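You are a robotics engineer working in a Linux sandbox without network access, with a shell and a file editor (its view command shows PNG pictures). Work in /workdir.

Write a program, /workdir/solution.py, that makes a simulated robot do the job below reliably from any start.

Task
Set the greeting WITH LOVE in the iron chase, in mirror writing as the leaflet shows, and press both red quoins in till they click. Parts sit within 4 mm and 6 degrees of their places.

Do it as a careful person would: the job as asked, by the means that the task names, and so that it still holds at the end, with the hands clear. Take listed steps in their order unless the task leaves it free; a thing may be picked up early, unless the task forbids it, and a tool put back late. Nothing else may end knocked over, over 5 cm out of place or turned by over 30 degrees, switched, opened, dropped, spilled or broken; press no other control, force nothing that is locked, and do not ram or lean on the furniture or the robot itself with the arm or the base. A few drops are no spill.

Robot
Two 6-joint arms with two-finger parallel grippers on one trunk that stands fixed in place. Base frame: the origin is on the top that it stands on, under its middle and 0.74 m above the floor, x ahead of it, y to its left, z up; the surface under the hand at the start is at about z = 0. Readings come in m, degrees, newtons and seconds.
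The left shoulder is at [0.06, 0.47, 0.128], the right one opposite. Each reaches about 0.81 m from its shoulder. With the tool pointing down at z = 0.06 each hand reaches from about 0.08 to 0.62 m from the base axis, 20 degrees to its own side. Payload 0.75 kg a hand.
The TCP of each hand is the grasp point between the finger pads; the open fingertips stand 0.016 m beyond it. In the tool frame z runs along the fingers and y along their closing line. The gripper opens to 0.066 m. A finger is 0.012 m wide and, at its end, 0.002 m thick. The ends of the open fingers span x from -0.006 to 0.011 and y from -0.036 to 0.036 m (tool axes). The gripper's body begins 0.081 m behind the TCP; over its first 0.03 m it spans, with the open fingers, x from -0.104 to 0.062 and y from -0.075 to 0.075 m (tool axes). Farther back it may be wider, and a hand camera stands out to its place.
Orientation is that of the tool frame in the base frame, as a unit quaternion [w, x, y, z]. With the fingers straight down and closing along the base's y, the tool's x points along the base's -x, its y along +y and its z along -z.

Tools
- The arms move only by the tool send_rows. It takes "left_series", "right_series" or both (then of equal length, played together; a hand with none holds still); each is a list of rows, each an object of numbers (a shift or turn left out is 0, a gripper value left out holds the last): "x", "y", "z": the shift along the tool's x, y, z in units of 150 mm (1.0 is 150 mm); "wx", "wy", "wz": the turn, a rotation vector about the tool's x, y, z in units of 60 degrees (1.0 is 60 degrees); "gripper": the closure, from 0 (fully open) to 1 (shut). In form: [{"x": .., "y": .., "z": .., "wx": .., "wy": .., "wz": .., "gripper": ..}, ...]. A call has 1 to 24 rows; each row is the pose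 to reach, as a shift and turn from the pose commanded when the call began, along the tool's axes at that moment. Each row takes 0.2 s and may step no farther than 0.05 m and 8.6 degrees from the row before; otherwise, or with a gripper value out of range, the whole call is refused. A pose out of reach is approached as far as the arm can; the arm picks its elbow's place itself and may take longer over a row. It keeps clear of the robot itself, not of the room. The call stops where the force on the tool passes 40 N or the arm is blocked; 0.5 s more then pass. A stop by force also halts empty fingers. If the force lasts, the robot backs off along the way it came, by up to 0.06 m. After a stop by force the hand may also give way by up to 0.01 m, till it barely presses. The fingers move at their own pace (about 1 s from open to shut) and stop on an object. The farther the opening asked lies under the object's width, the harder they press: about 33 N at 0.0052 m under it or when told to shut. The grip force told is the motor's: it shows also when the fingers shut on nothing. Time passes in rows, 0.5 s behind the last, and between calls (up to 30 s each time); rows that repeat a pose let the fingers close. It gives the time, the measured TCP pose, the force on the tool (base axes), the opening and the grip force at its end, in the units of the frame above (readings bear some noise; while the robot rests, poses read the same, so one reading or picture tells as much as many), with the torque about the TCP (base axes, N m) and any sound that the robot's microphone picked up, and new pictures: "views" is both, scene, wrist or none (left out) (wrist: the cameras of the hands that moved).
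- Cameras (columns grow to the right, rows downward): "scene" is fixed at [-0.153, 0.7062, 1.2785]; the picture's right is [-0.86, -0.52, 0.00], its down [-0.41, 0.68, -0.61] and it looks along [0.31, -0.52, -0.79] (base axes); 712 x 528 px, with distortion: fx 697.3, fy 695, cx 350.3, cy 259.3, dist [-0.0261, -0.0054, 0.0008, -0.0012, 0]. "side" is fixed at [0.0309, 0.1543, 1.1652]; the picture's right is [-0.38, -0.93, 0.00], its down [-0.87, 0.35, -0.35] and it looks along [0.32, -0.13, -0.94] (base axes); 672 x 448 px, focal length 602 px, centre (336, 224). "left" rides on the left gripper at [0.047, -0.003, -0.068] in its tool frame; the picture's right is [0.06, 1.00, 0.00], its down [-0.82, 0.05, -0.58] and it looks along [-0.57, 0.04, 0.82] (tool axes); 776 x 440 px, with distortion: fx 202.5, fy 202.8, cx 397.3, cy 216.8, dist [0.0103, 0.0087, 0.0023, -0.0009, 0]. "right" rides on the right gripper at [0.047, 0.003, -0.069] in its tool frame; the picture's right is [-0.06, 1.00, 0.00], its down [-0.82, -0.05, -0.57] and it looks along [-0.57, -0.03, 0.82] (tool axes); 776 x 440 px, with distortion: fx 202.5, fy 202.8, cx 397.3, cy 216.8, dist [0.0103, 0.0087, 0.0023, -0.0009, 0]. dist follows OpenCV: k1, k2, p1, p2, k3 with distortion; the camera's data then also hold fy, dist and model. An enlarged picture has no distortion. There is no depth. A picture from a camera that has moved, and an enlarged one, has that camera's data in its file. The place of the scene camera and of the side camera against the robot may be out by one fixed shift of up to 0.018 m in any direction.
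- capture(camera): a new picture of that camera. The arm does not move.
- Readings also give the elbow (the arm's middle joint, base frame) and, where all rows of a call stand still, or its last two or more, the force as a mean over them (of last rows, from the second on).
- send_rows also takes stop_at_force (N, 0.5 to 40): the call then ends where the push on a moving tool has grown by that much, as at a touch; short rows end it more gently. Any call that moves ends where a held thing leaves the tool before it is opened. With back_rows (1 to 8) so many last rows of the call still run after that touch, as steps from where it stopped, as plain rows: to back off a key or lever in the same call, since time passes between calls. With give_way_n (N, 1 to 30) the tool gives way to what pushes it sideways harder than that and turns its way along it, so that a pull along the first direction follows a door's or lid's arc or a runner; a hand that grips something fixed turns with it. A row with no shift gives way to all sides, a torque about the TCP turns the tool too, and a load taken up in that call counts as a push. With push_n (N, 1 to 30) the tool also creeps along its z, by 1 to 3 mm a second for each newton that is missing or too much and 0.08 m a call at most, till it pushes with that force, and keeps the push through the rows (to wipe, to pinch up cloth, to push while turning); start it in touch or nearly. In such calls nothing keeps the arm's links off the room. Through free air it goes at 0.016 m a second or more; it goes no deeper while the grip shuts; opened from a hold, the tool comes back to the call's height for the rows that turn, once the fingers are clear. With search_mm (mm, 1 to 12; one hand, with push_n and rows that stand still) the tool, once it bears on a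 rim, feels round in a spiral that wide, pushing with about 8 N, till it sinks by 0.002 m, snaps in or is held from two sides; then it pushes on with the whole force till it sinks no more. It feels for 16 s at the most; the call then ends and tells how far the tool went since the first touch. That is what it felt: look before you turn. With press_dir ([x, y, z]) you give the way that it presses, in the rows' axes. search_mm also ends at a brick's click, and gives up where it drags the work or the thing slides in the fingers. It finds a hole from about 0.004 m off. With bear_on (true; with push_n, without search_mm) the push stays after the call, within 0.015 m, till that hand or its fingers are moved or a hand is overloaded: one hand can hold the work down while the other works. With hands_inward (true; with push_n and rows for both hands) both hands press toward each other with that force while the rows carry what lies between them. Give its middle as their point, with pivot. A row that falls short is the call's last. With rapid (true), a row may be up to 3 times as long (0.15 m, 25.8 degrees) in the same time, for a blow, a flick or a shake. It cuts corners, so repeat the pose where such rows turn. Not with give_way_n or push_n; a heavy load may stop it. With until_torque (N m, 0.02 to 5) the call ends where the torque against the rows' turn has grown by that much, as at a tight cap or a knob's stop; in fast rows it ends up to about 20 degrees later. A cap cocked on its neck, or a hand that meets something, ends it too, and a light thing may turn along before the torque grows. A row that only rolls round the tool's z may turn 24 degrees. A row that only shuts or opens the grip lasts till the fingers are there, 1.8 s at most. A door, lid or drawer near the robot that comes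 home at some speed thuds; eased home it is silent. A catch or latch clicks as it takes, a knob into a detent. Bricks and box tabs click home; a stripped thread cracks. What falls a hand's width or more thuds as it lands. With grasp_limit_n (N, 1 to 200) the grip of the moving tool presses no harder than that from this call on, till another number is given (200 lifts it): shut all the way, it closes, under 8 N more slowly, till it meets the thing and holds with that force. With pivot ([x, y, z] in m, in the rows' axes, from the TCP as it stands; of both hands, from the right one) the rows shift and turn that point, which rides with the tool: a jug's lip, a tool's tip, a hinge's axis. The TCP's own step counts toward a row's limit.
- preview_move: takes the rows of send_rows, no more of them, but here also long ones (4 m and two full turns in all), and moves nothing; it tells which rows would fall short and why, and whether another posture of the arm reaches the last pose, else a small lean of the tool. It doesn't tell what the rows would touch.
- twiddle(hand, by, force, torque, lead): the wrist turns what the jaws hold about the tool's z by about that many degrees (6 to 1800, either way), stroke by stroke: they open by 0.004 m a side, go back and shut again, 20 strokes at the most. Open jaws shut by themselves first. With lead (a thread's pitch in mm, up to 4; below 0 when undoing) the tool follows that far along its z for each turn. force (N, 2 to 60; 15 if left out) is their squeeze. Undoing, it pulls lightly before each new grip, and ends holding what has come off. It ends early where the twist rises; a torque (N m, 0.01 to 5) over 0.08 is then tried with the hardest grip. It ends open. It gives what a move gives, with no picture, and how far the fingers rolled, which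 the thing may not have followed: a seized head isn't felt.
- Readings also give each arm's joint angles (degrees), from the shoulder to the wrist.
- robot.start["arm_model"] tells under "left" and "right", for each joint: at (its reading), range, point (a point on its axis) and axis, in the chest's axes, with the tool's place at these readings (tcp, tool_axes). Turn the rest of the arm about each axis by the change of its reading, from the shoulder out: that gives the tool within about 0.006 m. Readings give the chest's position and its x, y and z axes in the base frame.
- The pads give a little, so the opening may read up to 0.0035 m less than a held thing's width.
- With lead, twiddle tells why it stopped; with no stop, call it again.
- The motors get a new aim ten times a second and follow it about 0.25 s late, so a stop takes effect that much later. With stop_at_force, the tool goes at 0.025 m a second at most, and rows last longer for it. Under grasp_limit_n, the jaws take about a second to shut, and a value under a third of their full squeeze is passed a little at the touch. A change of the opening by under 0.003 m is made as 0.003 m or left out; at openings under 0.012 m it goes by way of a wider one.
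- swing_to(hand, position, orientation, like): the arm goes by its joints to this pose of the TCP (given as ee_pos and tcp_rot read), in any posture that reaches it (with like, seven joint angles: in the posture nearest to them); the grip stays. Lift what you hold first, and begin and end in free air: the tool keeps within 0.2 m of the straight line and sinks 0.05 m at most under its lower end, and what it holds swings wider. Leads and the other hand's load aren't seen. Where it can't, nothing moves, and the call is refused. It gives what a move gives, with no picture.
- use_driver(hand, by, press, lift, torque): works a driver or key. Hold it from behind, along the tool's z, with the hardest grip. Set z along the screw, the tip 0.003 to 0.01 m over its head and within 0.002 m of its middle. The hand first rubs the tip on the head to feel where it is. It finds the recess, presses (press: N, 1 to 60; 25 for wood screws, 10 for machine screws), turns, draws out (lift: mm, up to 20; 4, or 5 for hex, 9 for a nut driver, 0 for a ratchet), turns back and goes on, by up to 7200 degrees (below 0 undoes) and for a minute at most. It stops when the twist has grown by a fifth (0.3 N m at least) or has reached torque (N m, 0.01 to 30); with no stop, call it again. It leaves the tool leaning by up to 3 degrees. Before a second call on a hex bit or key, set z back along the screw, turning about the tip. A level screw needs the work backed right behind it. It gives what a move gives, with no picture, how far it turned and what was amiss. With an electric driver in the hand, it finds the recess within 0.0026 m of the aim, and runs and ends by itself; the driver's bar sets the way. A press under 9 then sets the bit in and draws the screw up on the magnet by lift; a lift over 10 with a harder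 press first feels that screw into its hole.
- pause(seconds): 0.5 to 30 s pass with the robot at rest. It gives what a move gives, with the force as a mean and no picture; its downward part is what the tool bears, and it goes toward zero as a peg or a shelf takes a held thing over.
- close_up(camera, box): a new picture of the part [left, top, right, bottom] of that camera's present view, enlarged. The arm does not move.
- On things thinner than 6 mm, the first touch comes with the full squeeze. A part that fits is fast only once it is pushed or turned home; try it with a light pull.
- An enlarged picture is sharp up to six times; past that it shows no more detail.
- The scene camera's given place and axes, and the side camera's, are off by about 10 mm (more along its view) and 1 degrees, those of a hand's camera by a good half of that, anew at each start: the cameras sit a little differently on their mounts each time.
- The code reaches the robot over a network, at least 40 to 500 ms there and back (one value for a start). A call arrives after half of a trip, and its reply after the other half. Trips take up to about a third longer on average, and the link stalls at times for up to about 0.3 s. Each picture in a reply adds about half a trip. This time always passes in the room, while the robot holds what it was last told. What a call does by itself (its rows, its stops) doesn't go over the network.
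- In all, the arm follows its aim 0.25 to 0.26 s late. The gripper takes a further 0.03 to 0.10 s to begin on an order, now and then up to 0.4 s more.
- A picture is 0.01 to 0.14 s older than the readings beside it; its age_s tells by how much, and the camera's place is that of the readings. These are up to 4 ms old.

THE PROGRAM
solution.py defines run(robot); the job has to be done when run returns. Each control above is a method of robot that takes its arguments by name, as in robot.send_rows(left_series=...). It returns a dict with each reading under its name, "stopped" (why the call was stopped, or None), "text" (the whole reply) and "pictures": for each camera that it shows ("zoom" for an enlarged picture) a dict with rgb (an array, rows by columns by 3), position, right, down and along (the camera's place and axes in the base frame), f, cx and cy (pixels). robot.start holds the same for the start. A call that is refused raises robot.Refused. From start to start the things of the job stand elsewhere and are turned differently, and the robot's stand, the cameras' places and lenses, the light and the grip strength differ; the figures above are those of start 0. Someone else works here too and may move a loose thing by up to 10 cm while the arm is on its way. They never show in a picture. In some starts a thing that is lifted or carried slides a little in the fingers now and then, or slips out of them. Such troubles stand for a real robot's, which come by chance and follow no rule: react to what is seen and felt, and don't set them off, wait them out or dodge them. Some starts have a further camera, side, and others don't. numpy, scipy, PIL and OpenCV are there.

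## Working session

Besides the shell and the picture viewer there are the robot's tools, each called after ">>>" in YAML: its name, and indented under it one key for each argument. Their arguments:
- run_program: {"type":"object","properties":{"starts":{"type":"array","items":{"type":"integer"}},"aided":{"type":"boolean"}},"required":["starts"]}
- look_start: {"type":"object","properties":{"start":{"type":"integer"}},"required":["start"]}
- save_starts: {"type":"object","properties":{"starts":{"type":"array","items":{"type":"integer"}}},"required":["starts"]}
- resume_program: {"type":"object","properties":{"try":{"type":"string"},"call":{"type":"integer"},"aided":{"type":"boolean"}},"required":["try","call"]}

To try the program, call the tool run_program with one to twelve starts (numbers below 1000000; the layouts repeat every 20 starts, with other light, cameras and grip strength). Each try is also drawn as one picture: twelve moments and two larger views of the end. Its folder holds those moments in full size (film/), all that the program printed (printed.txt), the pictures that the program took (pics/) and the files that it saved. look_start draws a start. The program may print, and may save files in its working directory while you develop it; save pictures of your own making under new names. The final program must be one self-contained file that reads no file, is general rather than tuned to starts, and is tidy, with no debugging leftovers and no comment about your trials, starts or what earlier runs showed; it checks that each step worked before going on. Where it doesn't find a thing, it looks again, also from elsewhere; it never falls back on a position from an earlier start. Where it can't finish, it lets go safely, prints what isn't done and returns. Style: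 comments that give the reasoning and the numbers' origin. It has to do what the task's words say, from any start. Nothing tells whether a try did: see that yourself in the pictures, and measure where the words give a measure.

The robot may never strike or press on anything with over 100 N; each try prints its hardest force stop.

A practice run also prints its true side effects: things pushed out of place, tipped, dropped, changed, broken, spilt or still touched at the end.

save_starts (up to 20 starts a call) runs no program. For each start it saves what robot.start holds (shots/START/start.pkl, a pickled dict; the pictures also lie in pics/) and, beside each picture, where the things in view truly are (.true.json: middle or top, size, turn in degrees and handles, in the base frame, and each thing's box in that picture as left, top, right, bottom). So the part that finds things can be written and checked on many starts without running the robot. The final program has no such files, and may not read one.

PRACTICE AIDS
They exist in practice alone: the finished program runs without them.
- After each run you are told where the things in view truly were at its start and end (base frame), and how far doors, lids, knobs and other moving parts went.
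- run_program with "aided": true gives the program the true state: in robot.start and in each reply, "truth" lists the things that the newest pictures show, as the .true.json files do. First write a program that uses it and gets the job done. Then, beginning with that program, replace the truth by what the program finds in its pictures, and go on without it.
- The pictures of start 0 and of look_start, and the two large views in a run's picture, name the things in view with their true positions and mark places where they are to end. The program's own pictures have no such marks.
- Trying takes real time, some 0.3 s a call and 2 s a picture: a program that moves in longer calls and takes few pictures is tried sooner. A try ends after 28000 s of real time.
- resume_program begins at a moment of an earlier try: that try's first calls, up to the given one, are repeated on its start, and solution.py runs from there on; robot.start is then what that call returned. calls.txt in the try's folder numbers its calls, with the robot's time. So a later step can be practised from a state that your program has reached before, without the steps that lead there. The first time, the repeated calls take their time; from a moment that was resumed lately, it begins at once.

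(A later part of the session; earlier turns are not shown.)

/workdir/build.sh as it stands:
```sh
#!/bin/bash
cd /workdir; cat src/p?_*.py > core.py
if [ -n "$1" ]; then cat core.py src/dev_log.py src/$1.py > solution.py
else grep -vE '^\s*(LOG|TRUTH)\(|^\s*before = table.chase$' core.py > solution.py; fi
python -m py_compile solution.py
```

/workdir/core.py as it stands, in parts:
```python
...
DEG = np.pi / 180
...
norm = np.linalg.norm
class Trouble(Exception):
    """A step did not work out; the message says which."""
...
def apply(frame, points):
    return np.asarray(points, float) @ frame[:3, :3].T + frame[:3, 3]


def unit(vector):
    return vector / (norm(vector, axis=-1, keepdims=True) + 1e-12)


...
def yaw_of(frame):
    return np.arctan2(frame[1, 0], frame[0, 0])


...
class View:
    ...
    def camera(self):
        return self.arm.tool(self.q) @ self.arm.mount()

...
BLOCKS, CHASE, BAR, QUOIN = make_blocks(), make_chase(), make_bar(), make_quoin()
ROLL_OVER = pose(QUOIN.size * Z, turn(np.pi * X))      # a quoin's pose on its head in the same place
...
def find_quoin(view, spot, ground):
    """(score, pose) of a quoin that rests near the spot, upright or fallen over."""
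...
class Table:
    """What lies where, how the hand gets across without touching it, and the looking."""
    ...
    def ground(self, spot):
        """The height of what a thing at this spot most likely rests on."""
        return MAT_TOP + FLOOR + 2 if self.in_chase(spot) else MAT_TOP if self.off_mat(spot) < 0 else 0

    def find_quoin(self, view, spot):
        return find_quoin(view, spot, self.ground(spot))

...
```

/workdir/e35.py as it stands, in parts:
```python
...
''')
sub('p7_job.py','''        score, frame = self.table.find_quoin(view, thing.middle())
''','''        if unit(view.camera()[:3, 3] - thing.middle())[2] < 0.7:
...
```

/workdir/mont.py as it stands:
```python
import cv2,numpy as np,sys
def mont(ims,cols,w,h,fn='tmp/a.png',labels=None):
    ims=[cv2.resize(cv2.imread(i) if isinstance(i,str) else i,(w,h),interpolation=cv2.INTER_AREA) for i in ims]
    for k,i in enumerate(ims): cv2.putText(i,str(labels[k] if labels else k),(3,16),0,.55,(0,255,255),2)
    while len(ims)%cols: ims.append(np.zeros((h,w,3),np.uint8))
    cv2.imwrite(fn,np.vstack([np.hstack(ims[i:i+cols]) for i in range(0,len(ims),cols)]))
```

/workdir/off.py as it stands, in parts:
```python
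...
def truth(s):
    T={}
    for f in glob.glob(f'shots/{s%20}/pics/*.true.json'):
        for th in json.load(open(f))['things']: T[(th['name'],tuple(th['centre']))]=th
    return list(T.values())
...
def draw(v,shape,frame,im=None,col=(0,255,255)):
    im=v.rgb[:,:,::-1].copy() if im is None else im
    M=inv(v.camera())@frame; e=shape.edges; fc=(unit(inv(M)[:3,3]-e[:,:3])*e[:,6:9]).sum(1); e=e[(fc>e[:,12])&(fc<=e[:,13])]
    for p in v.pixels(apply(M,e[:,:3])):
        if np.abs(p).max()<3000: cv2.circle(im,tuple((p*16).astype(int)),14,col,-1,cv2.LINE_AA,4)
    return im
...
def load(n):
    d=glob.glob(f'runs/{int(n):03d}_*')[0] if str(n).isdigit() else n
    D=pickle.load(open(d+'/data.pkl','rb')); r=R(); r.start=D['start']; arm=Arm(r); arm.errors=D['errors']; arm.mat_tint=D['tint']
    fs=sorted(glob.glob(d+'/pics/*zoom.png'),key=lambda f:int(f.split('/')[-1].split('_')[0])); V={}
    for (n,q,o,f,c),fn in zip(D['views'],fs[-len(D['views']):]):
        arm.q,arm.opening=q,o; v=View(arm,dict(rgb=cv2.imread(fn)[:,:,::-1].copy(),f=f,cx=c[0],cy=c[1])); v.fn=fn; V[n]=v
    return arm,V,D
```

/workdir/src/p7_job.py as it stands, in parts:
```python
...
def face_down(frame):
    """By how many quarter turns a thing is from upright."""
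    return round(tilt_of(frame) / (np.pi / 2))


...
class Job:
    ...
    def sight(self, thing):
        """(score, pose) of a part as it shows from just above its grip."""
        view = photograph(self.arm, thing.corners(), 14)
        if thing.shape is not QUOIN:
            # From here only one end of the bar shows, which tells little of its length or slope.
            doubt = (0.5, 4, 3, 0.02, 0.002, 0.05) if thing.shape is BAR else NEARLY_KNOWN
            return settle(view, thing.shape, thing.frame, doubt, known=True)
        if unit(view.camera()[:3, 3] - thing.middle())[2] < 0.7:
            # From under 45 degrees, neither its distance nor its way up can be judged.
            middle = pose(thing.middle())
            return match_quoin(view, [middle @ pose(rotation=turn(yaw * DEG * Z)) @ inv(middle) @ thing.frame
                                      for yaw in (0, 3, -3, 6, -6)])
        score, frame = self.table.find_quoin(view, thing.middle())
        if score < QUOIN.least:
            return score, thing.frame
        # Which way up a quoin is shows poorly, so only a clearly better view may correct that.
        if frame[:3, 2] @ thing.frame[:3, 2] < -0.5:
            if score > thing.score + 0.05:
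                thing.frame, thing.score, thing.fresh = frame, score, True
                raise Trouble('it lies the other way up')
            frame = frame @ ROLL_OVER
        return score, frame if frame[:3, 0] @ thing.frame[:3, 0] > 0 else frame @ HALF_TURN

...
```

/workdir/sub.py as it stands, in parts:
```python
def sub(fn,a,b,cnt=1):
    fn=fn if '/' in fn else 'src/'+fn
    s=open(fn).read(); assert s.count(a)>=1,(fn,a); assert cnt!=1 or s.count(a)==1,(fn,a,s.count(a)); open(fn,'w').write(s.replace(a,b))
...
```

```bash
cd /workdir && python - <<'E'
from off import *
for s in range(20):
    T=truth(s)
    print(s,[(np.round(np.array(t['centre'])*1000).astype(int).tolist(),t['yaw'],t['tilt']) for t in T if 'quoin' in t['name']],[ (t['name'],t['tilt']) for t in T if t.get('tilt',0)>20 and 'quoin' not in t['name']])
E
ls -d runs/*start7 runs/*start47 runs/*start27; for d in runs/*start47; do echo $d; grep -n -i -E "quoin|TROUBLE" $d/log.txt | cut -c1-200 | tail -30; done
```

```text
0 [([523, -381, 19], 44.0, 0), ([555, -465, 19], -123.0, 0)] [('letter e block', 21)]
1 [([535, -146, 19], -83.0, 0), ([209, -421, 19], 2.0, 0)] []
2 [([478, -403, 19], -80.0, 0), ([527, -479, 19], -13.0, 0)] []
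3 [([268, -351, 19], -103.0, 0), ([473, -481, 19], -134.0, 0)] []
4 [([478, -395, 19], -163.0, 0), ([187, -477, 15], 82.0, 19)] []
5 [([185, -409, 14], -54.0, 17), ([499, -417, 19], 138.0, 0)] [('heart block', 22)]
6 [([220, -398, 19], -179.0, 0), ([536, -589, 19], 25.0, 0)] [('letter h block', 23)]
7 [([247, -354, 19], -38.0, 0), ([172, -408, 11], -28.0, 90)] []
8 [([442, -310, 19], 146.0, 0), ([528, -268, 19], -86.0, 0)] []
9 [([258, -384, 19], 64.0, 0), ([539, -319, 19], -141.0, 0)] [('letter e block', 21)]
10 [([537, -412, 19], 46.0, 0), ([441, -464, 19], -1.0, 0)] []
11 [([205, -484, 19], 111.0, 0), ([552, -481, 19], 48.0, 0)] [('heart block', 22)]
12 [([460, -499, 19], 90.0, 0), ([226, -415, 19], -11.0, 0)] []
13 [([523, -416, 19], -6.0, 0), ([211, -280, 19], -120.0, 0)] []
14 [([217, -450, 19], -73.0, 0), ([370, -461, 19], -63.0, 0)] [('letter l block', 25)]
15 [([290, -422, 19], -87.0, 0), ([469, -484, 19], 92.0, 0)] []
16 [([397, -439, 19], -97.0, 0), ([515, -475, 19], 100.0, 0)] [('letter h block', 25)]
17 [([439, -370, 19], 58.0, 0), ([413, -426, 19], -47.0, 0)] [('letter e block', 22)]
18 [([217, -465, 19], 8.0, 0), ([424, -403, 19], -136.0, 0)] [('letter o block', 21)]
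19 [([530, -414, 19], -126.0, 0), ([339, -493, 19], 74.0, 0)] []
runs/002_start7
runs/009_start7
runs/010_start7
runs/015_start7
runs/019_start7
runs/020_start7
runs/021_start7
runs/022_start7
runs/023_start7
runs/032_start47
runs/032_start47
11:[69] explored [('L', 0.94), ('quoin', 0.67), ('W', 0.95), ('V', 0.96), ('K', 0.98), ('O', 0.98), ('E', 0.97), ('bar', 0.92), ('N', 0.96), ('I', 0.98), ('T', 0.98), ('H', 0.95), ('hexagon', 0.94), (
31:[128] TROUBLE Trouble('the chase is no longer where it was')
251:[979] inspect quoin [ 252.03 -340.41   25.5 ] False 0.93 90
252:[983] inspect quoin [ 251.32 -349.31   20.25] True 0.97 0
253:[988] take quoin [0. 1. 0.] 0 [ 0.   0.  14.5] 47.0 0.98 [-0.16  0.15 -0.3   0.02 -0.   -0.05]
261:[1015] seated quoin 0.97 [-2.7   0.01  1.21  0.07  0.23 -0.58]
273:[1019] seated quoin 1.0 [-2.36 -0.03  1.26  0.07  0.27 -0.49]
282:[1044] inspect quoin [ 176.03 -404.45   11.  ] True 0.75 90
384:[1263] take quoin [0. 0. 1.] 90 [0.  0.  9.5] 33.0 0.74 [ 0.    0.11 -0.29  0.    0.   -0.  ]
388:[1315] take quoin [0. 1. 0.] 45 [0.  0.  9.5] 47.0 0.94 [  8.64 -13.34  -0.22  -0.22  -0.11   0.15]
389:[1315] TROUBLE Trouble('it is no longer as it was seen')
390:[1324] inspect quoin [ 248.69 -230.9    28.59] True 0.73 90
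391:[1357] take quoin [-0. -1.  0.] 45 [0.  0.  9.5] 47.0 0.93 [ 0.   -0.7   1.25 -6.    0.    0.  ]
392:[1361] take quoin [-0. -1.  0.] 45 [0.  0.  9.5] 47.0 0.9 [ 0.    2.39  2.27 12.    0.   -0.  ]
393:[1365] take quoin [-0. -1.  0.] 45 [0.  0.  9.5] 47.0 0.89 [ 0.    3.16  0.02 12.    0.   -0.  ]
394:[1366] TROUBLE Trouble('it is no longer as it was seen')
405:[1403] seated quoin 1.0 [-1.68 -0.17  1.13  0.06  0.3  -0.3 ]
408:[1413] inspect quoin [ 255.67 -219.7    20.  ] True 0.77 90
409:[1447] take quoin [0. 1. 0.] 45 [ 0.  0. 12.] 47.0 0.95 [ 0.    0.18  0.55  0.    0.   -0.  ]
413:[1473] take quoin [0. 1. 0.] 0 [ 0.   0.  14.5] 47.0 0.98 [-0.34 -0.02  0.58 -0.    0.09 -0.5 ]
421:[1497] seated quoin 1.0 [-2.58  0.49  1.67 -0.36  0.88  0.14]
433:[1501] seated quoin 1.0 [-1.54 -0.29  1.24  0.06  0.33 -0.3 ]
434:[1501] seated quoin 1.0 [-1.91  0.42  1.6  -0.37  0.92 -0.06]
452:[1525] seated quoin 1.0 [-1.59 -0.36  1.43  0.05  0.36 -0.39]
453:[1525] seated quoin 1.0 [-1.45  0.61  1.6  -0.37  0.96  0.33]ls: cannot access 'runs/*start27': No such file or directory
```

```bash
cd /workdir && sed -n '384,412p' runs/032_start47/log.txt | grep -v preview | cut -c1-220; python - <<'E'
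from off import *
ims=[];lab=[]
for d,ns in (('032_start47',(1044,1263,1315,1324,1357,1365,1413,1447)),('033_start67',(786,809,813,838,843,849,853,877))):
    for n in ns:
        fs=glob.glob(f'runs/{d}/pics/{n}_zoom.png') or glob.glob(f'runs/{d}/pics/{n-1}_zoom.png') or glob.glob(f'runs/{d}/pics/{n+1}_zoom.png')
        if fs: ims.append(cv2.imread(fs[0])); lab.append(f'{d[-2:]} {n}')
mont(ims,4,400,300,labels=lab)
E
```

```text
[1263] take quoin [0. 0. 1.] 90 [0.  0.  9.5] 33.0 0.74 [ 0.    0.11 -0.29  0.    0.   -0.  ]
[1264]    truth in chase [ 190. -178.    2.] yaw 62.0 tilt 90 mine [ 190.96 -177.51    3.59] 240 90 chase [0.35, -0.218, 0.017] -90.0
[1269] down [0.45 0.8  0.34] [-1.4, -0.9, -2.2]
[1270] gripped 18.2 19.0 [-0.19 -0.22 -0.46  0.24 -0.02 -0.14]
[1315] take quoin [0. 1. 0.] 45 [0.  0.  9.5] 47.0 0.94 [  8.64 -13.34  -0.22  -0.22  -0.11   0.15]
[1315] TROUBLE Trouble('it is no longer as it was seen')
[1324] inspect quoin [ 248.69 -230.9    28.59] True 0.73 90
[1357] take quoin [-0. -1.  0.] 45 [0.  0.  9.5] 47.0 0.93 [ 0.   -0.7   1.25 -6.    0.    0.  ]
[1361] take quoin [-0. -1.  0.] 45 [0.  0.  9.5] 47.0 0.9 [ 0.    2.39  2.27 12.    0.   -0.  ]
[1365] take quoin [-0. -1.  0.] 45 [0.  0.  9.5] 47.0 0.89 [ 0.    3.16  0.02 12.    0.   -0.  ]
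[1366] TROUBLE Trouble('it is no longer as it was seen')
[1403] seated W 0.96 [-0.75  0.65  1.52 -2.3   0.4  -0.03]
[1403] seated I 0.97 [-0.72  0.62  1.5  -2.3  -0.49  0.2 ]
[1403] seated T 0.97 [-0.73  0.56  1.86 -2.74 -0.35  0.22]
[1403] seated H 0.96 [-0.6   0.62  1.13 -2.76  0.59  0.4 ]
[1403] seated hexagon 0.95 [ 0.24 -0.    4.15 -4.14  1.25  0.81]
[1403] seated heart 0.0 [-0.06  0.65  1.64 -1.01  1.16  0.36]
[1403] seated L 0.97 [-0.46  0.81  2.23 -0.1  -0.74  0.06]
[1403] seated O 0.96 [-0.48  0.85  2.01 -1.01 -0.3   0.14]
[1403] seated V 0.95 [-0.65  0.88  1.97 -0.98 -0.01 -0.  ]
[1403] seated E 0.95 [-0.76  0.75  2.34 -0.58  2.72 -0.07]
[1403] seated quoin 1.0 [-1.68 -0.17  1.13  0.06  0.3  -0.3 ]
[1408] seated hexagon 0.96 [-1.32  0.61  3.28 -3.34  0.65  0.65]
[1408] seated heart 0.98 [-1.15  0.89  1.01 -0.68  0.8   0.24]
[1413] inspect quoin [ 255.67 -219.7    20.  ] True 0.77 90
[1447] take quoin [0. 1. 0.] 45 [ 0.  0. 12.] 47.0 0.95 [ 0.    0.18  0.55  0.    0.   -0.  ]
[1448]    truth in chase [  6. -98.  11.] yaw -79.0 tilt 90 mine [  7.96 -98.46  11.76] 240 90 chase [0.35, -0.218, 0.017] -90.0
[1453] down [-0.38  0.16  0.5 ] [-1.5, -5.3, -2.1]
[1454] gripped 32.3 33.0 [-0.3  -0.21  0.11 -0.15 -0.08 -0.23]
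```

View /workdir/tmp/a.png

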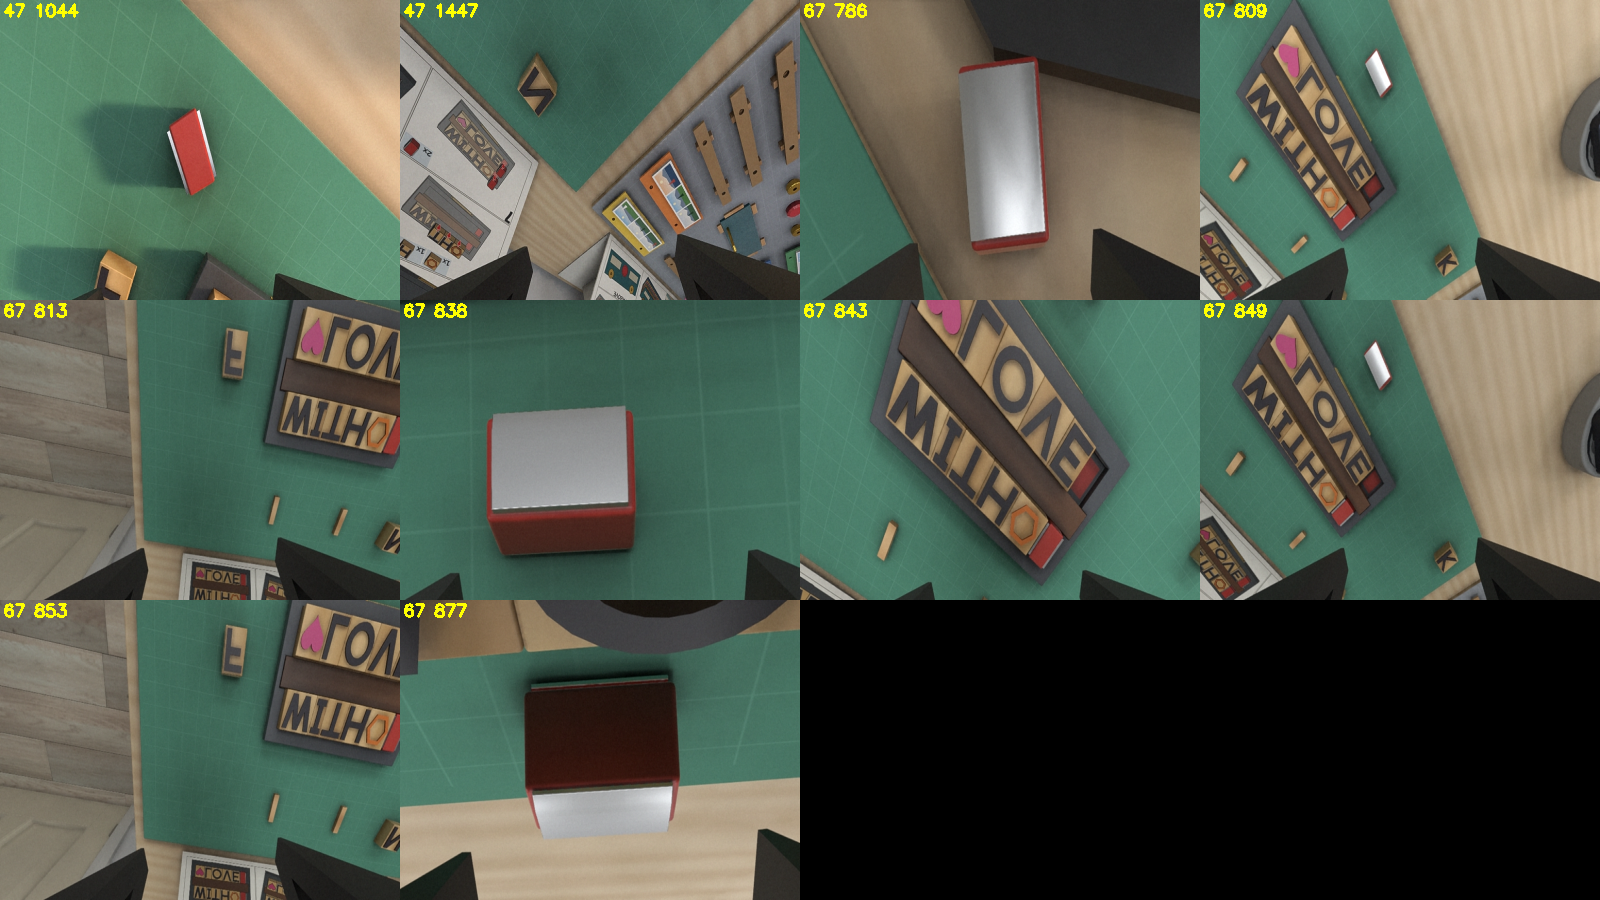

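```bash
cd /workdir && ./build.sh dev_a && cat > t36.py <<'E'
from off import *
arm,V,D=load('runs/032_start47'); T=Table(arm); T.chase=D['chase']; T.mat=D['mat']
print(T.chase[:3,3],yaw_of(T.chase)/DEG)
spot=apply(T.chase,np.array([6.,-98,11])); print(spot,T.ground(spot))
ims=[];lab=[]
for n in (1044,1263,1315,1324,1357,1361,1365,1413,1447,1473):
    v=V[n]; sp=spot if n>1300 else np.array([176,-404,11.])
    sc,f=T.find_quoin(v,sp)
    print(n,'el %.2f'%unit(v.camera()[:3,3]-sp)[2],'d %.0f'%norm(v.camera()[:3,3]-sp),'%.2f'%sc,apply(f,QUOIN.middle),f[:3,2])
    ims.append(draw(v,QUOIN,f)); lab.append(str(n))
mont(ims,4,400,300,labels=lab)
E
python t36.py
```

```text
[ 353.59 -210.77    9.64] -89.58318719509238
[ 255.54 -217.55   19.68] 9.0
1044 el 1.00 d 185 0.75 [ 176.1 -403.2   11. ] [-0.87  0.5   0.  ]
1263 el 0.98 d 134 0.73 [ 176.8  -403.89   11.  ] [-0.87  0.5   0.  ]
1315 el 0.90 d 142 0.95 [ 255.55 -219.53   20.  ] [-0.87  0.5   0.  ]
1324 el 0.99 d 196 0.74 [ 256.3  -218.89   20.  ] [-0.87  0.5   0.  ]
1357 el 0.45 d 134 0.98 [ 258.03 -221.34   20.  ] [-0.87  0.5   0.  ]
1361 el 0.45 d 136 0.98 [ 259.06 -220.58   20.  ] [ 0.87 -0.5   0.  ]
1365 el 0.43 d 138 0.98 [ 258.29 -221.79   20.  ] [ 0.87 -0.5   0.  ]
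1413 el 1.00 d 185 0.80 [ 255.62 -219.58   20.  ] [-0.87  0.5   0.  ]
1447 el 0.89 d 135 0.95 [ 254.82 -219.49   20.  ] [-0.87  0.5   0.  ]
1473 el 0.86 d 154 0.00 [ 243.43 -202.42   25.5 ] [-0.21  0.98  0.  ]
```

View /workdir/tmp/a.png

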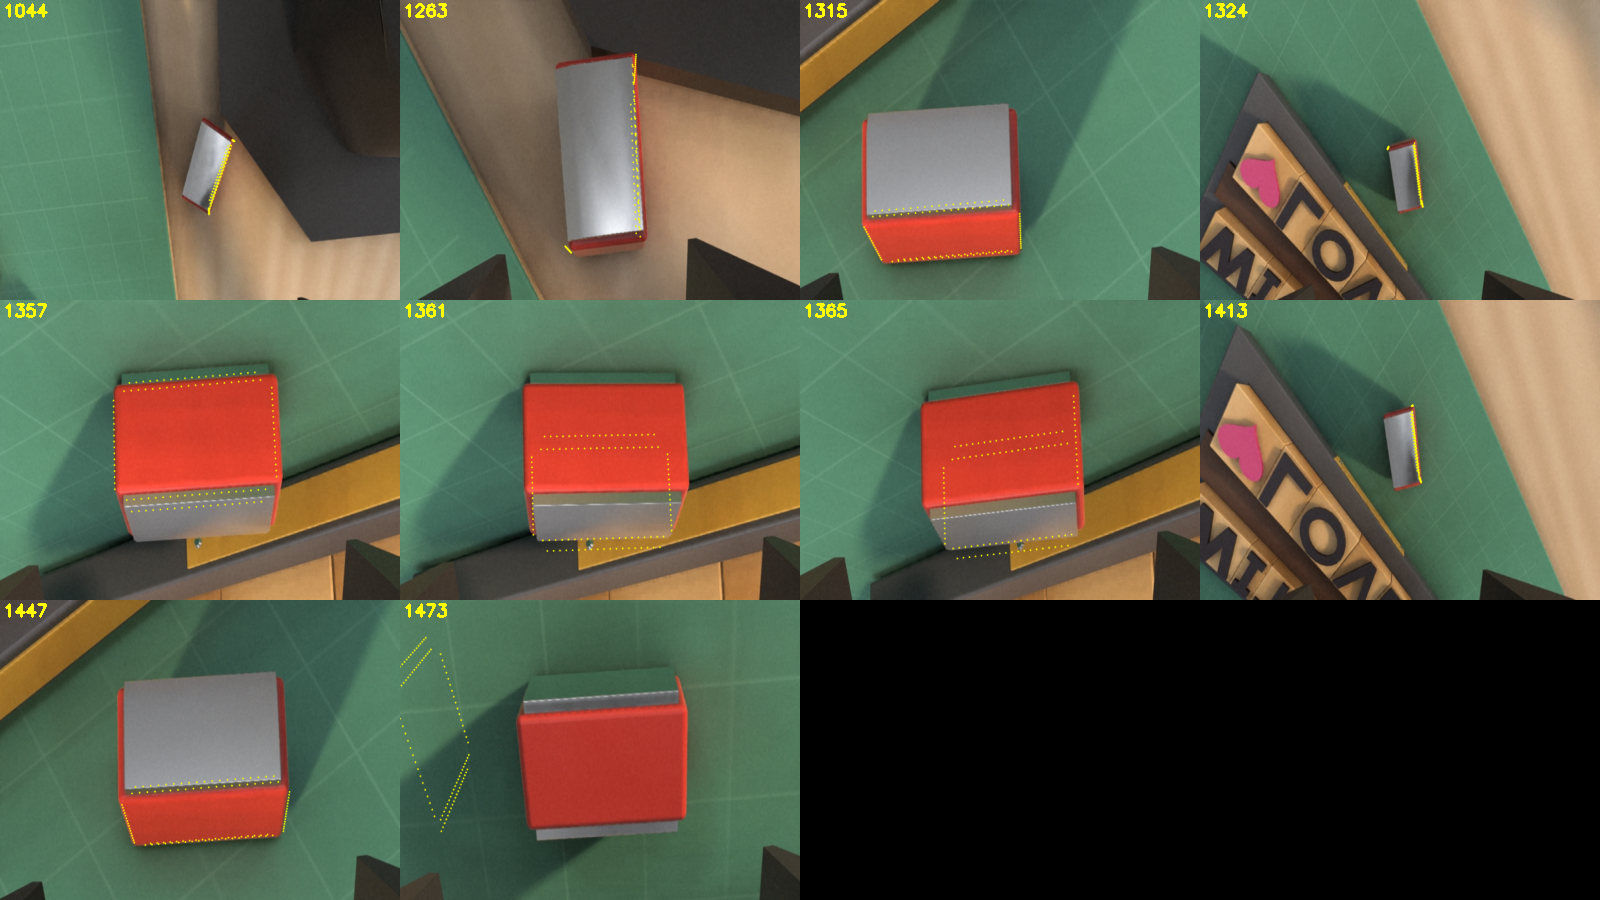

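```bash
cd /workdir && cat > t37.py <<'E'
from off import *
arm,V,D=load('runs/032_start47')
rec=[r for r in D['rec'] if isinstance(r[1],dict)]
for n in range(1262,1316):
    k,r=rec[n-1]
    if k=='preview_move': continue
    print(n,k,r.get('time_s'),np.array(r.get('right_ee_pos',0))*1000,r.get('right_tcp_rot'),r.get('right_force'),r.get('right_gripper_width'),r.get('stopped'))
E
python t37.py; sed -n '1,263p' src/p2_arm.py
```

```text
1262 send_rows 1508.4 [ 196.7 -382.5   62.5] [-0.234, -0.5, 0.821, -0.146] [-1.2, -0.2, -2.8] 0.033 None
1263 close_up None 0 None None None None
1265 send_rows 1511.0 [ 189.  -394.8   38.5] [-0.234, -0.503, 0.819, -0.144] [-2.4, -2.5, 0.7] 0.033 None
1266 send_rows 1512.5 [ 189.3 -394.5   38.8] [-0.23, -0.504, 0.82, -0.143] [1.5, 2.4, -1.4] 0.033 None
1267 send_rows 1514.0 [ 189.1 -394.4   38.8] [-0.23, -0.504, 0.82, -0.143] [0.2, -0.5, 0.5] 0.033 None
1268 send_rows 1515.5 [ 188.3 -395.1   39.1] [-0.229, -0.502, 0.822, -0.143] [0.7, 1.3, -1.8] 0.033 None
1269 send_rows 1517.3 [ 182.8 -402.7   25.2] [-0.235, -0.504, 0.818, -0.146] [-1.4, -0.9, -2.2] 0.033 None
1270 send_rows 1519.0 [ 183.2 -402.6   25.1] [-0.234, -0.505, 0.818, -0.145] [1.1, 2.6, 0.5] 0.0182 None
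1272 send_rows 1521.5 [ 185.5 -401.2   84.3] [-0.224, -0.504, 0.821, -0.148] [1.5, -2.2, -1.5] 0.0182 None
1275 send_rows 1524.4 [ 254.7 -231.7   81.4] [-0.231, -0.498, 0.822, -0.151] [-0.7, -1.2, -1.6] 0.0182 None
1276 send_rows 1527.5 [ 256.9 -230.4   42.2] [-0.23, -0.498, 0.823, -0.149] [3.0, 3.3, 17.0] 0.0182 None
1277 send_rows 1529.0 [ 256.8 -230.1   42.2] [-0.23, -0.498, 0.823, -0.148] [-0.5, -2.2, -0.4] 0.0182 None
1278 send_rows 1530.4 [ 256.9 -230.    42.3] [-0.23, -0.498, 0.823, -0.148] [-0.3, 0.7, -0.1] 0.029 None
1280 send_rows 1532.9 [ 268.  -209.7   81.5] [-0.232, -0.496, 0.824, -0.147] [1.1, 2.8, -0.3] 0.029 None
1285 send_rows 1537.0 [ 255.6 -151.4  294.7] [-0.002, -0.509, 0.86, -0.022] [-2.4, -0.3, -2.1] 0.066 None
1286 close_up None 0 None None None None
1289 send_rows 1541.0 [ 427.  -406.   294.8] [-0.012, -0.115, 0.993, -0.021] [-3.7, -2.2, -4.8] 0.066 None
1290 close_up None 0 None None None None
1313 send_rows 1551.4 [ 263.1 -254.2  124. ] [0.106, 0.791, -0.51, 0.321] [0.2, 1.6, 2.8] 0.0469 None
1314 send_rows 1553.9 [ 215.  -208.9   71.8] [0.111, 0.889, -0.218, 0.388] [0.3, 1.5, -1.7] 0.0469 None
1315 close_up None 0 None None None None
# ---------------------------------------------------------------- the arm

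JOINTS = [0, 1, 3, 4, 5, 6]     # of the seven readings, the third is a dummy
# Rows stay well inside the 50 mm and 8.6 degrees allowed, as friction leads come on top.
ROW_SHIFT, ROW_TURN = 32.0, 6.3 * DEG
# First guesses, from slow command ramps: half of each joint's dead band, and its sag for each N m.
DEAD_BAND = np.array([0.32, 0.58, 0.38, 0.16, 0.16, 0.24]) * DEG
SAG = np.array([0, -0.13, -0.13, -0.33, -0.2, 0]) * DEG
STIFFNESS = np.array([43, 265, 227, 78, 37, 10.4]) * 1000     # N mm a radian, from pressing on the table
FINGERTIP = np.array([3.3, 0, 16])      # in tool axes: middle of the line on which the tips grip


class Arm:
    """The right arm: its kinematics, their calibration, and moves that beat friction.

    Three poses differ: the commanded one, the one read from the motors (joints q) and
    the true one. Callers deal in true poses only.
    """

    def __init__(self, robot):
        self.robot = robot
        start = robot.start
        model = start['arm_model']['right']
        chest = np.array(start['chest position']) * 1000
        points = np.array(model['point'])[JOINTS] * 1000 + chest
        tool = pose(np.array(model['tcp']) * 1000 + chest, squared_up(model['tool_axes']))
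        self.shoulder, self.foot = points[1], points[1] * (1, 1, 0)
        self.upper, self.fore = norm(points[2] - points[1]), norm(points[4] - points[2])
        self.hand = norm(tool[:3, 3] - points[4])
        # The upper arm is cranked: the elbow stands ahead of the shoulder's reading.
        at = np.array(model['at'])[JOINTS] * DEG
        elbow = (points[2] - points[1]) @ turn(at[0] * Z)
        self.crank = np.arctan2(elbow[0], elbow[2]) - at[1]
        self.limits = np.array(model['range'])[JOINTS] * DEG
        self.told_mount = inv(tool) @ camera_pose(start['pictures']['right'])
        self.errors = np.zeros(21)      # joint offsets, camera mount, give under load, footing
        # Per joint, command minus reading = [1, load, direction] . friction: a Kalman filter.
        self.friction = np.c_[np.zeros(6), SAG, DEAD_BAND]
        self.doubt = np.array([np.diag([0.25, 0.08, 0.12]) ** 2 * DEG ** 2] * 6)
        self.mat_tint = -0.5            # log red over green of the mat in this hand's camera
        self.clicks = 0                 # catches heard to take, less those heard to let go
        self.take(start)
        self.command, self.in_step = self.chain(self.q)[0], False

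    def chain(self, q):
        """Tool pose, joint axes and joint places for the joint angles q."""
        waist = turn(q[0] * Z)
        elbow = self.shoulder + waist @ turn((q[1] + self.crank) * Y)[:, 2] * self.upper
        fore = waist @ turn((q[1] + q[2]) * Y)
        wrist = elbow + fore[:, 2] * self.fore
        rolled = fore @ turn(q[3] * Z)
        hand = rolled @ turn(q[4] * Y) @ turn(q[5] * Z)
        axes = np.array([Z, waist[:, 1], waist[:, 1], fore[:, 2], rolled[:, 1], hand[:, 2]])
        places = np.array([self.shoulder, self.shoulder, elbow, wrist, wrist, wrist])
        return pose(wrist + hand[:, 2] * self.hand, hand), axes, places

    def joints(self, tool):
        """Joint angles for a tool pose, elbow up and wrist unflipped; None if too far."""
        wrist = tool[:3, 3] - tool[:3, 2] * self.hand - self.shoulder
        span = norm(wrist)
        bend = (span ** 2 - self.upper ** 2 - self.fore ** 2) / (2 * self.upper * self.fore)
        if abs(bend) >= 1:
            return None
        bend = np.arccos(bend)
        upper = (np.arctan2(np.hypot(*wrist[:2]), wrist[2])
                 - np.arctan2(self.fore * np.sin(bend), self.upper + self.fore * np.cos(bend)))
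        waist = np.arctan2(wrist[1], wrist[0])
        rest = (turn(waist * Z) @ turn((upper + bend) * Y)).T @ tool[:3, :3]
        return np.array([waist, upper - self.crank, bend + self.crank,
                         np.arctan2(rest[1, 2], rest[0, 2]), np.arccos(np.clip(rest[2, 2], -1, 1)),
                         np.arctan2(rest[2, 1], -rest[2, 0])])

    def load(self, q):
        """Gravity's torque on each joint in N m, from rough masses of the three links."""
        tool, axes, places = self.chain(q)
        masses = ((1, 0.8, (places[1] + places[2]) / 2), (2, 0.9, (places[2] + places[3]) / 2),
                  (5, 1.0, apply(tool, (-15, 0, -115))))
        torque = np.zeros(6)
        for last, kilos, centre in masses:
            lever = (centre - places[:last + 1]) / 1000
            torque[:last + 1] += kilos * 9.81 * (axes[:last + 1, 1] * lever[:, 0]
                                                 - axes[:last + 1, 0] * lever[:, 1])
        return torque

    def misreading(self, q):
        return self.errors[:6] + self.errors[12:18] * self.load(q)

    def tool(self, q=None):
        q = self.q if q is None else q
        return self.footing() @ self.chain(q + self.misreading(q))[0]

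    def footing(self):
        """How the arm's foot stands askew, and above its told height."""
        return pose(self.foot + self.errors[20] * Z, turn(np.r_[self.errors[18:20], 0])) @ pose(-self.foot)

    def mount(self):
        return self.told_mount @ twist(self.errors[6:12])

    def solve(self, tool, slack=0.0):
        """The readings at which the tool truly has this pose; None if it is out of range."""
        q = self.joints(inv(self.footing()) @ tool)
        if q is None:
            return None
        q = wrapped(q - self.misreading(q - self.misreading(q)))
        # How far it stays inside the limits, from the stretched elbow and from the straight wrist.
        margins = np.r_[q - self.limits[:, 0], self.limits[:, 1] - q, q[2] - self.crank - 11 * DEG,
                        q[4] - 9 * DEG, 78 * DEG - abs(q[3])]
        return q if margins.min() > 3 * DEG - slack else None

    def jacobian(self, q, point):
        _, axes, places = self.chain(q)
        return np.r_[np.cross(axes, point - places).T, axes.T]

    def take(self, reply):
        """Note a reply's readings; the position refines the coarser joint angles."""
        self.reply = reply
        heard = reply['text'].partition('heard:')[2]
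        self.clicks += heard.count('snap') + heard.count('click') - heard.count('pop')
        q = np.array(reply['right_joint angles'])[JOINTS] * DEG
        place = self.chain(q)[0][:3, 3]
        slope = self.jacobian(q, place)[:3]
        miss = np.array(reply['right_ee_pos']) * 1000 - place
        self.q = q + slope.T @ np.linalg.solve(slope @ slope.T + 100 ** 2 * np.eye(3), miss)
        self.opening = reply['right_gripper_width'] * 1000

    def lead(self, q, direction=np.zeros(6)):
        """How far the command must lie past q for the joints to get there."""
        return (self.friction * np.c_[np.ones(6), self.load(q), direction]).sum(1)

    def learn(self, q, direction, seen):
        """Update the friction model with the command-minus-reading seen after a free move."""
        features = np.c_[np.ones(6), self.load(q), direction]
        for j in np.flatnonzero(np.abs(direction) == 1):
            self.doubt[j, 0, 0] += (0.025 * DEG) ** 2     # the offset wanders with posture
            spread = self.doubt[j] @ features[j]
            gain = spread / (features[j] @ spread + (0.13 * DEG) ** 2)
            miss = seen[j] - features[j] @ self.friction[j]
            self.friction[j] += gain * np.clip(miss, -0.5 * DEG, 0.5 * DEG)
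            self.doubt[j] -= np.outer(gain, spread)

    def keep_in_step(self):
        """Rows are relative to the command, so where that is unknown, pin it down by an absolute move."""
        if self.in_step:
            return
        goal = self.chain(self.q + self.lead(self.q))[0]
        x, y, z, w = Rotation.from_matrix(goal[:3, :3]).as_quat()
        self.take(self.robot.swing_to(hand='right', position=list(goal[:3, 3] / 1000),
                                      orientation=[w, x, y, z],
                                      like=list(self.reply['right_joint angles'])))
        self.command, self.in_step = goal, True

    def rows(self, commands, opening=None):
        """Rows for a series of commands; their turns run on smoothly past half a circle."""
        rows, spin = [], np.zeros(3)
        for command in commands:
            shift, short = np.split(twist_of(inv(self.command) @ command), 2)
            spin = min(short, short - 2 * np.pi * unit(short), key=lambda vector: norm(vector - spin))
            rows.append(dict(zip(('x', 'y', 'z', 'wx', 'wy', 'wz'), np.r_[shift / 150, spin / (60 * DEG)].tolist())))
        return rows if opening is None else [dict(row, gripper=closure(opening)) for row in rows]

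    def allows(self, path):
        """Whether the robot would follow these postures, for it keeps a wide berth round itself."""
        # Near a full circle a row's turn loses its meaning, so the preview ends before that.
        path = list(itertools.takewhile(lambda q: abs(q[5] - q[0] - self.q[5] + self.q[0]) < 280 * DEG, path))
        rows = self.rows([self.chain(q + self.lead(q))[0] for q in path[::-(len(path) // 24 + 1)][::-1]])
        return 'fall short' not in self.robot.preview_move(right_series=rows)['text']

    def play(self, aims, opening=None):
        """Send joint aims as rows."""
        commands = [self.chain(aim)[0] for aim in aims]
        while commands:
            # 20 rows keep a call's whole turn under half a circle.
            batch, commands = commands[:20], commands[20:]
            self.take(self.robot.send_rows(right_series=self.rows(batch, opening)))
            self.command = batch[-1]
            if self.reply['stopped'] or 'out of reach' in self.reply['text']:
                self.command, self.in_step = self.chain(self.q + self.lead(self.q))[0], False
                raise Trouble('the arm stopped: ' + (self.reply['stopped'] or 'out of reach'))

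    def between(self, start, end, pace):
        """Postures from start to end, a row apart, that keep the TCP on a straight line."""
        first, last = (self.chain(q)[0][:3, 3] for q in (start, end))
        count = int(norm(last - first) / pace) + 1
        while True:
            path = [start]
            for share in np.arange(1, count) / count:
                q = start + share * (end - start)
                exact = self.joints(pose(first + share * (last - first), self.chain(q)[0][:3, :3]))
                usable = exact is not None and np.abs(wrapped(exact - q)).max() < 40 * DEG
                path.append(q + wrapped(exact - q) if usable else q)
            poses = [self.chain(q)[0] for q in path + [end]]
            steps = np.array([twist_of(inv(a) @ b) for a, b in zip(poses, poses[1:])])
            excess = max(norm(steps[:, :3], axis=1).max() / ROW_SHIFT,
                         norm(steps[:, 3:], axis=1).max() / ROW_TURN)
            if excess <= 1:
                return path[1:] + [end]
            if count > 300:
                raise Trouble('no smooth path')
            count = int(count * excess) + 1

    def path(self, postures, pace=ROW_SHIFT):
        path = [self.q]
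        for q in postures:
            path += self.between(path[-1], q, pace)
        return path

    def drive(self, postures, pace=ROW_SHIFT, opening=None, free=True):
        """Pass through the postures, leading each joint by its dead band.

        At the end the command goes back to the middle of the band, which stops the creep.
        """
        path = self.path(postures, pace)
        aims = []
        for before, q in zip(path, path[1:]):
            direction = np.clip((q - before) / (0.02 * DEG), -1, 1)
            aims.append(q + self.lead(q, direction))
        self.play(aims + [aims[-1]] * 2 + [q + self.lead(q)], opening)
        if free and self.in_step:
            self.learn(self.q, direction, aims[-1] - self.q)

    def posture(self, tool, force=(0, 0, 0)):
        """The aim that holds the tool at this pose while its tips push with the force (N)."""
        q = self.solve(tool, slack=2.5 * DEG)       # plans keep this in hand for later corrections
        if q is None:
            raise Trouble('a pose is out of reach')
        return q + self.jacobian(q, apply(tool, FINGERTIP))[:3].T @ force / STIFFNESS

    def move(self, *goals, **options):
        self.drive([self.posture(goal) for goal in goals], **options)

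    def trim(self, goal, within, point=FINGERTIP):
        """Bring a point of the tool, and the tool's roll, accurately to the goal pose.

        The two middle wrist joints slip in jumps of 0.4 degrees (1.4 mm at the tips), so
        they stay put unless they are far out, and the other four make up for them.
        Any correction may overshoot, so the tolerance widens from one to the next.
        """
        for tolerance in within * np.array([1, 1, 1.3, 2, 2.5]):
            now = self.tool()
            miss = np.r_[apply(goal, point) - apply(now, point), turn_of(goal[:3, :3] @ now[:3, :3].T)]
            slope = self.jacobian(self.q, apply(now, point))
            change = np.linalg.solve(slope, miss)
            active = np.abs(change) > np.array([0, 0, 0, 0.8, 0.8, 0.2]) * DEG
            if norm(miss[:3]) < tolerance and (tolerance > 1.5 * within or not active[3:].any()):
                break
            weights = np.r_[1, 1, 1, [10] * 3]
            change = np.zeros(6)
            change[active] = np.linalg.lstsq(slope[:, active] * weights[:, None], miss * weights, rcond=None)[0]
            self.drive([self.q + change])

    def set_opening(self, opening):
        self.take(self.robot.send_rows(right_series=[{'gripper': closure(opening)}] * 3))


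def closure(opening):
    return float(np.clip(1 - opening / 66, 0, 1))


def camera_pose(picture):
    return pose(np.array(picture['position']) * 1000,
                squared_up([picture['right'], picture['down'], picture['along']]))
```

```bash
cd /workdir && python - <<'E'
from sub import *
sub('p7_job.py','''        # Which way up a quoin is shows poorly, so only a clearly better view may correct that.
        if frame[:3, 2] @ thing.frame[:3, 2] < -0.5:
            if score > thing.score + 0.05:
                thing.frame, thing.score, thing.fresh = frame, score, True
                raise Trouble('it lies the other way up')
            frame = frame @ ROLL_OVER
''','''        # A slanting view can't tell top from foot, except that it may show a quoin to be on its head.
        if frame[:3, 2] @ thing.frame[:3, 2] < -0.5:
            if face_down(frame) == 2:
                thing.frame, thing.score, thing.fresh = frame, score, True
                raise Trouble('it stands on its head')
            frame = frame @ ROLL_OVER
''')
E
./build.sh dev_a && echo ok
```

```text
ok
```

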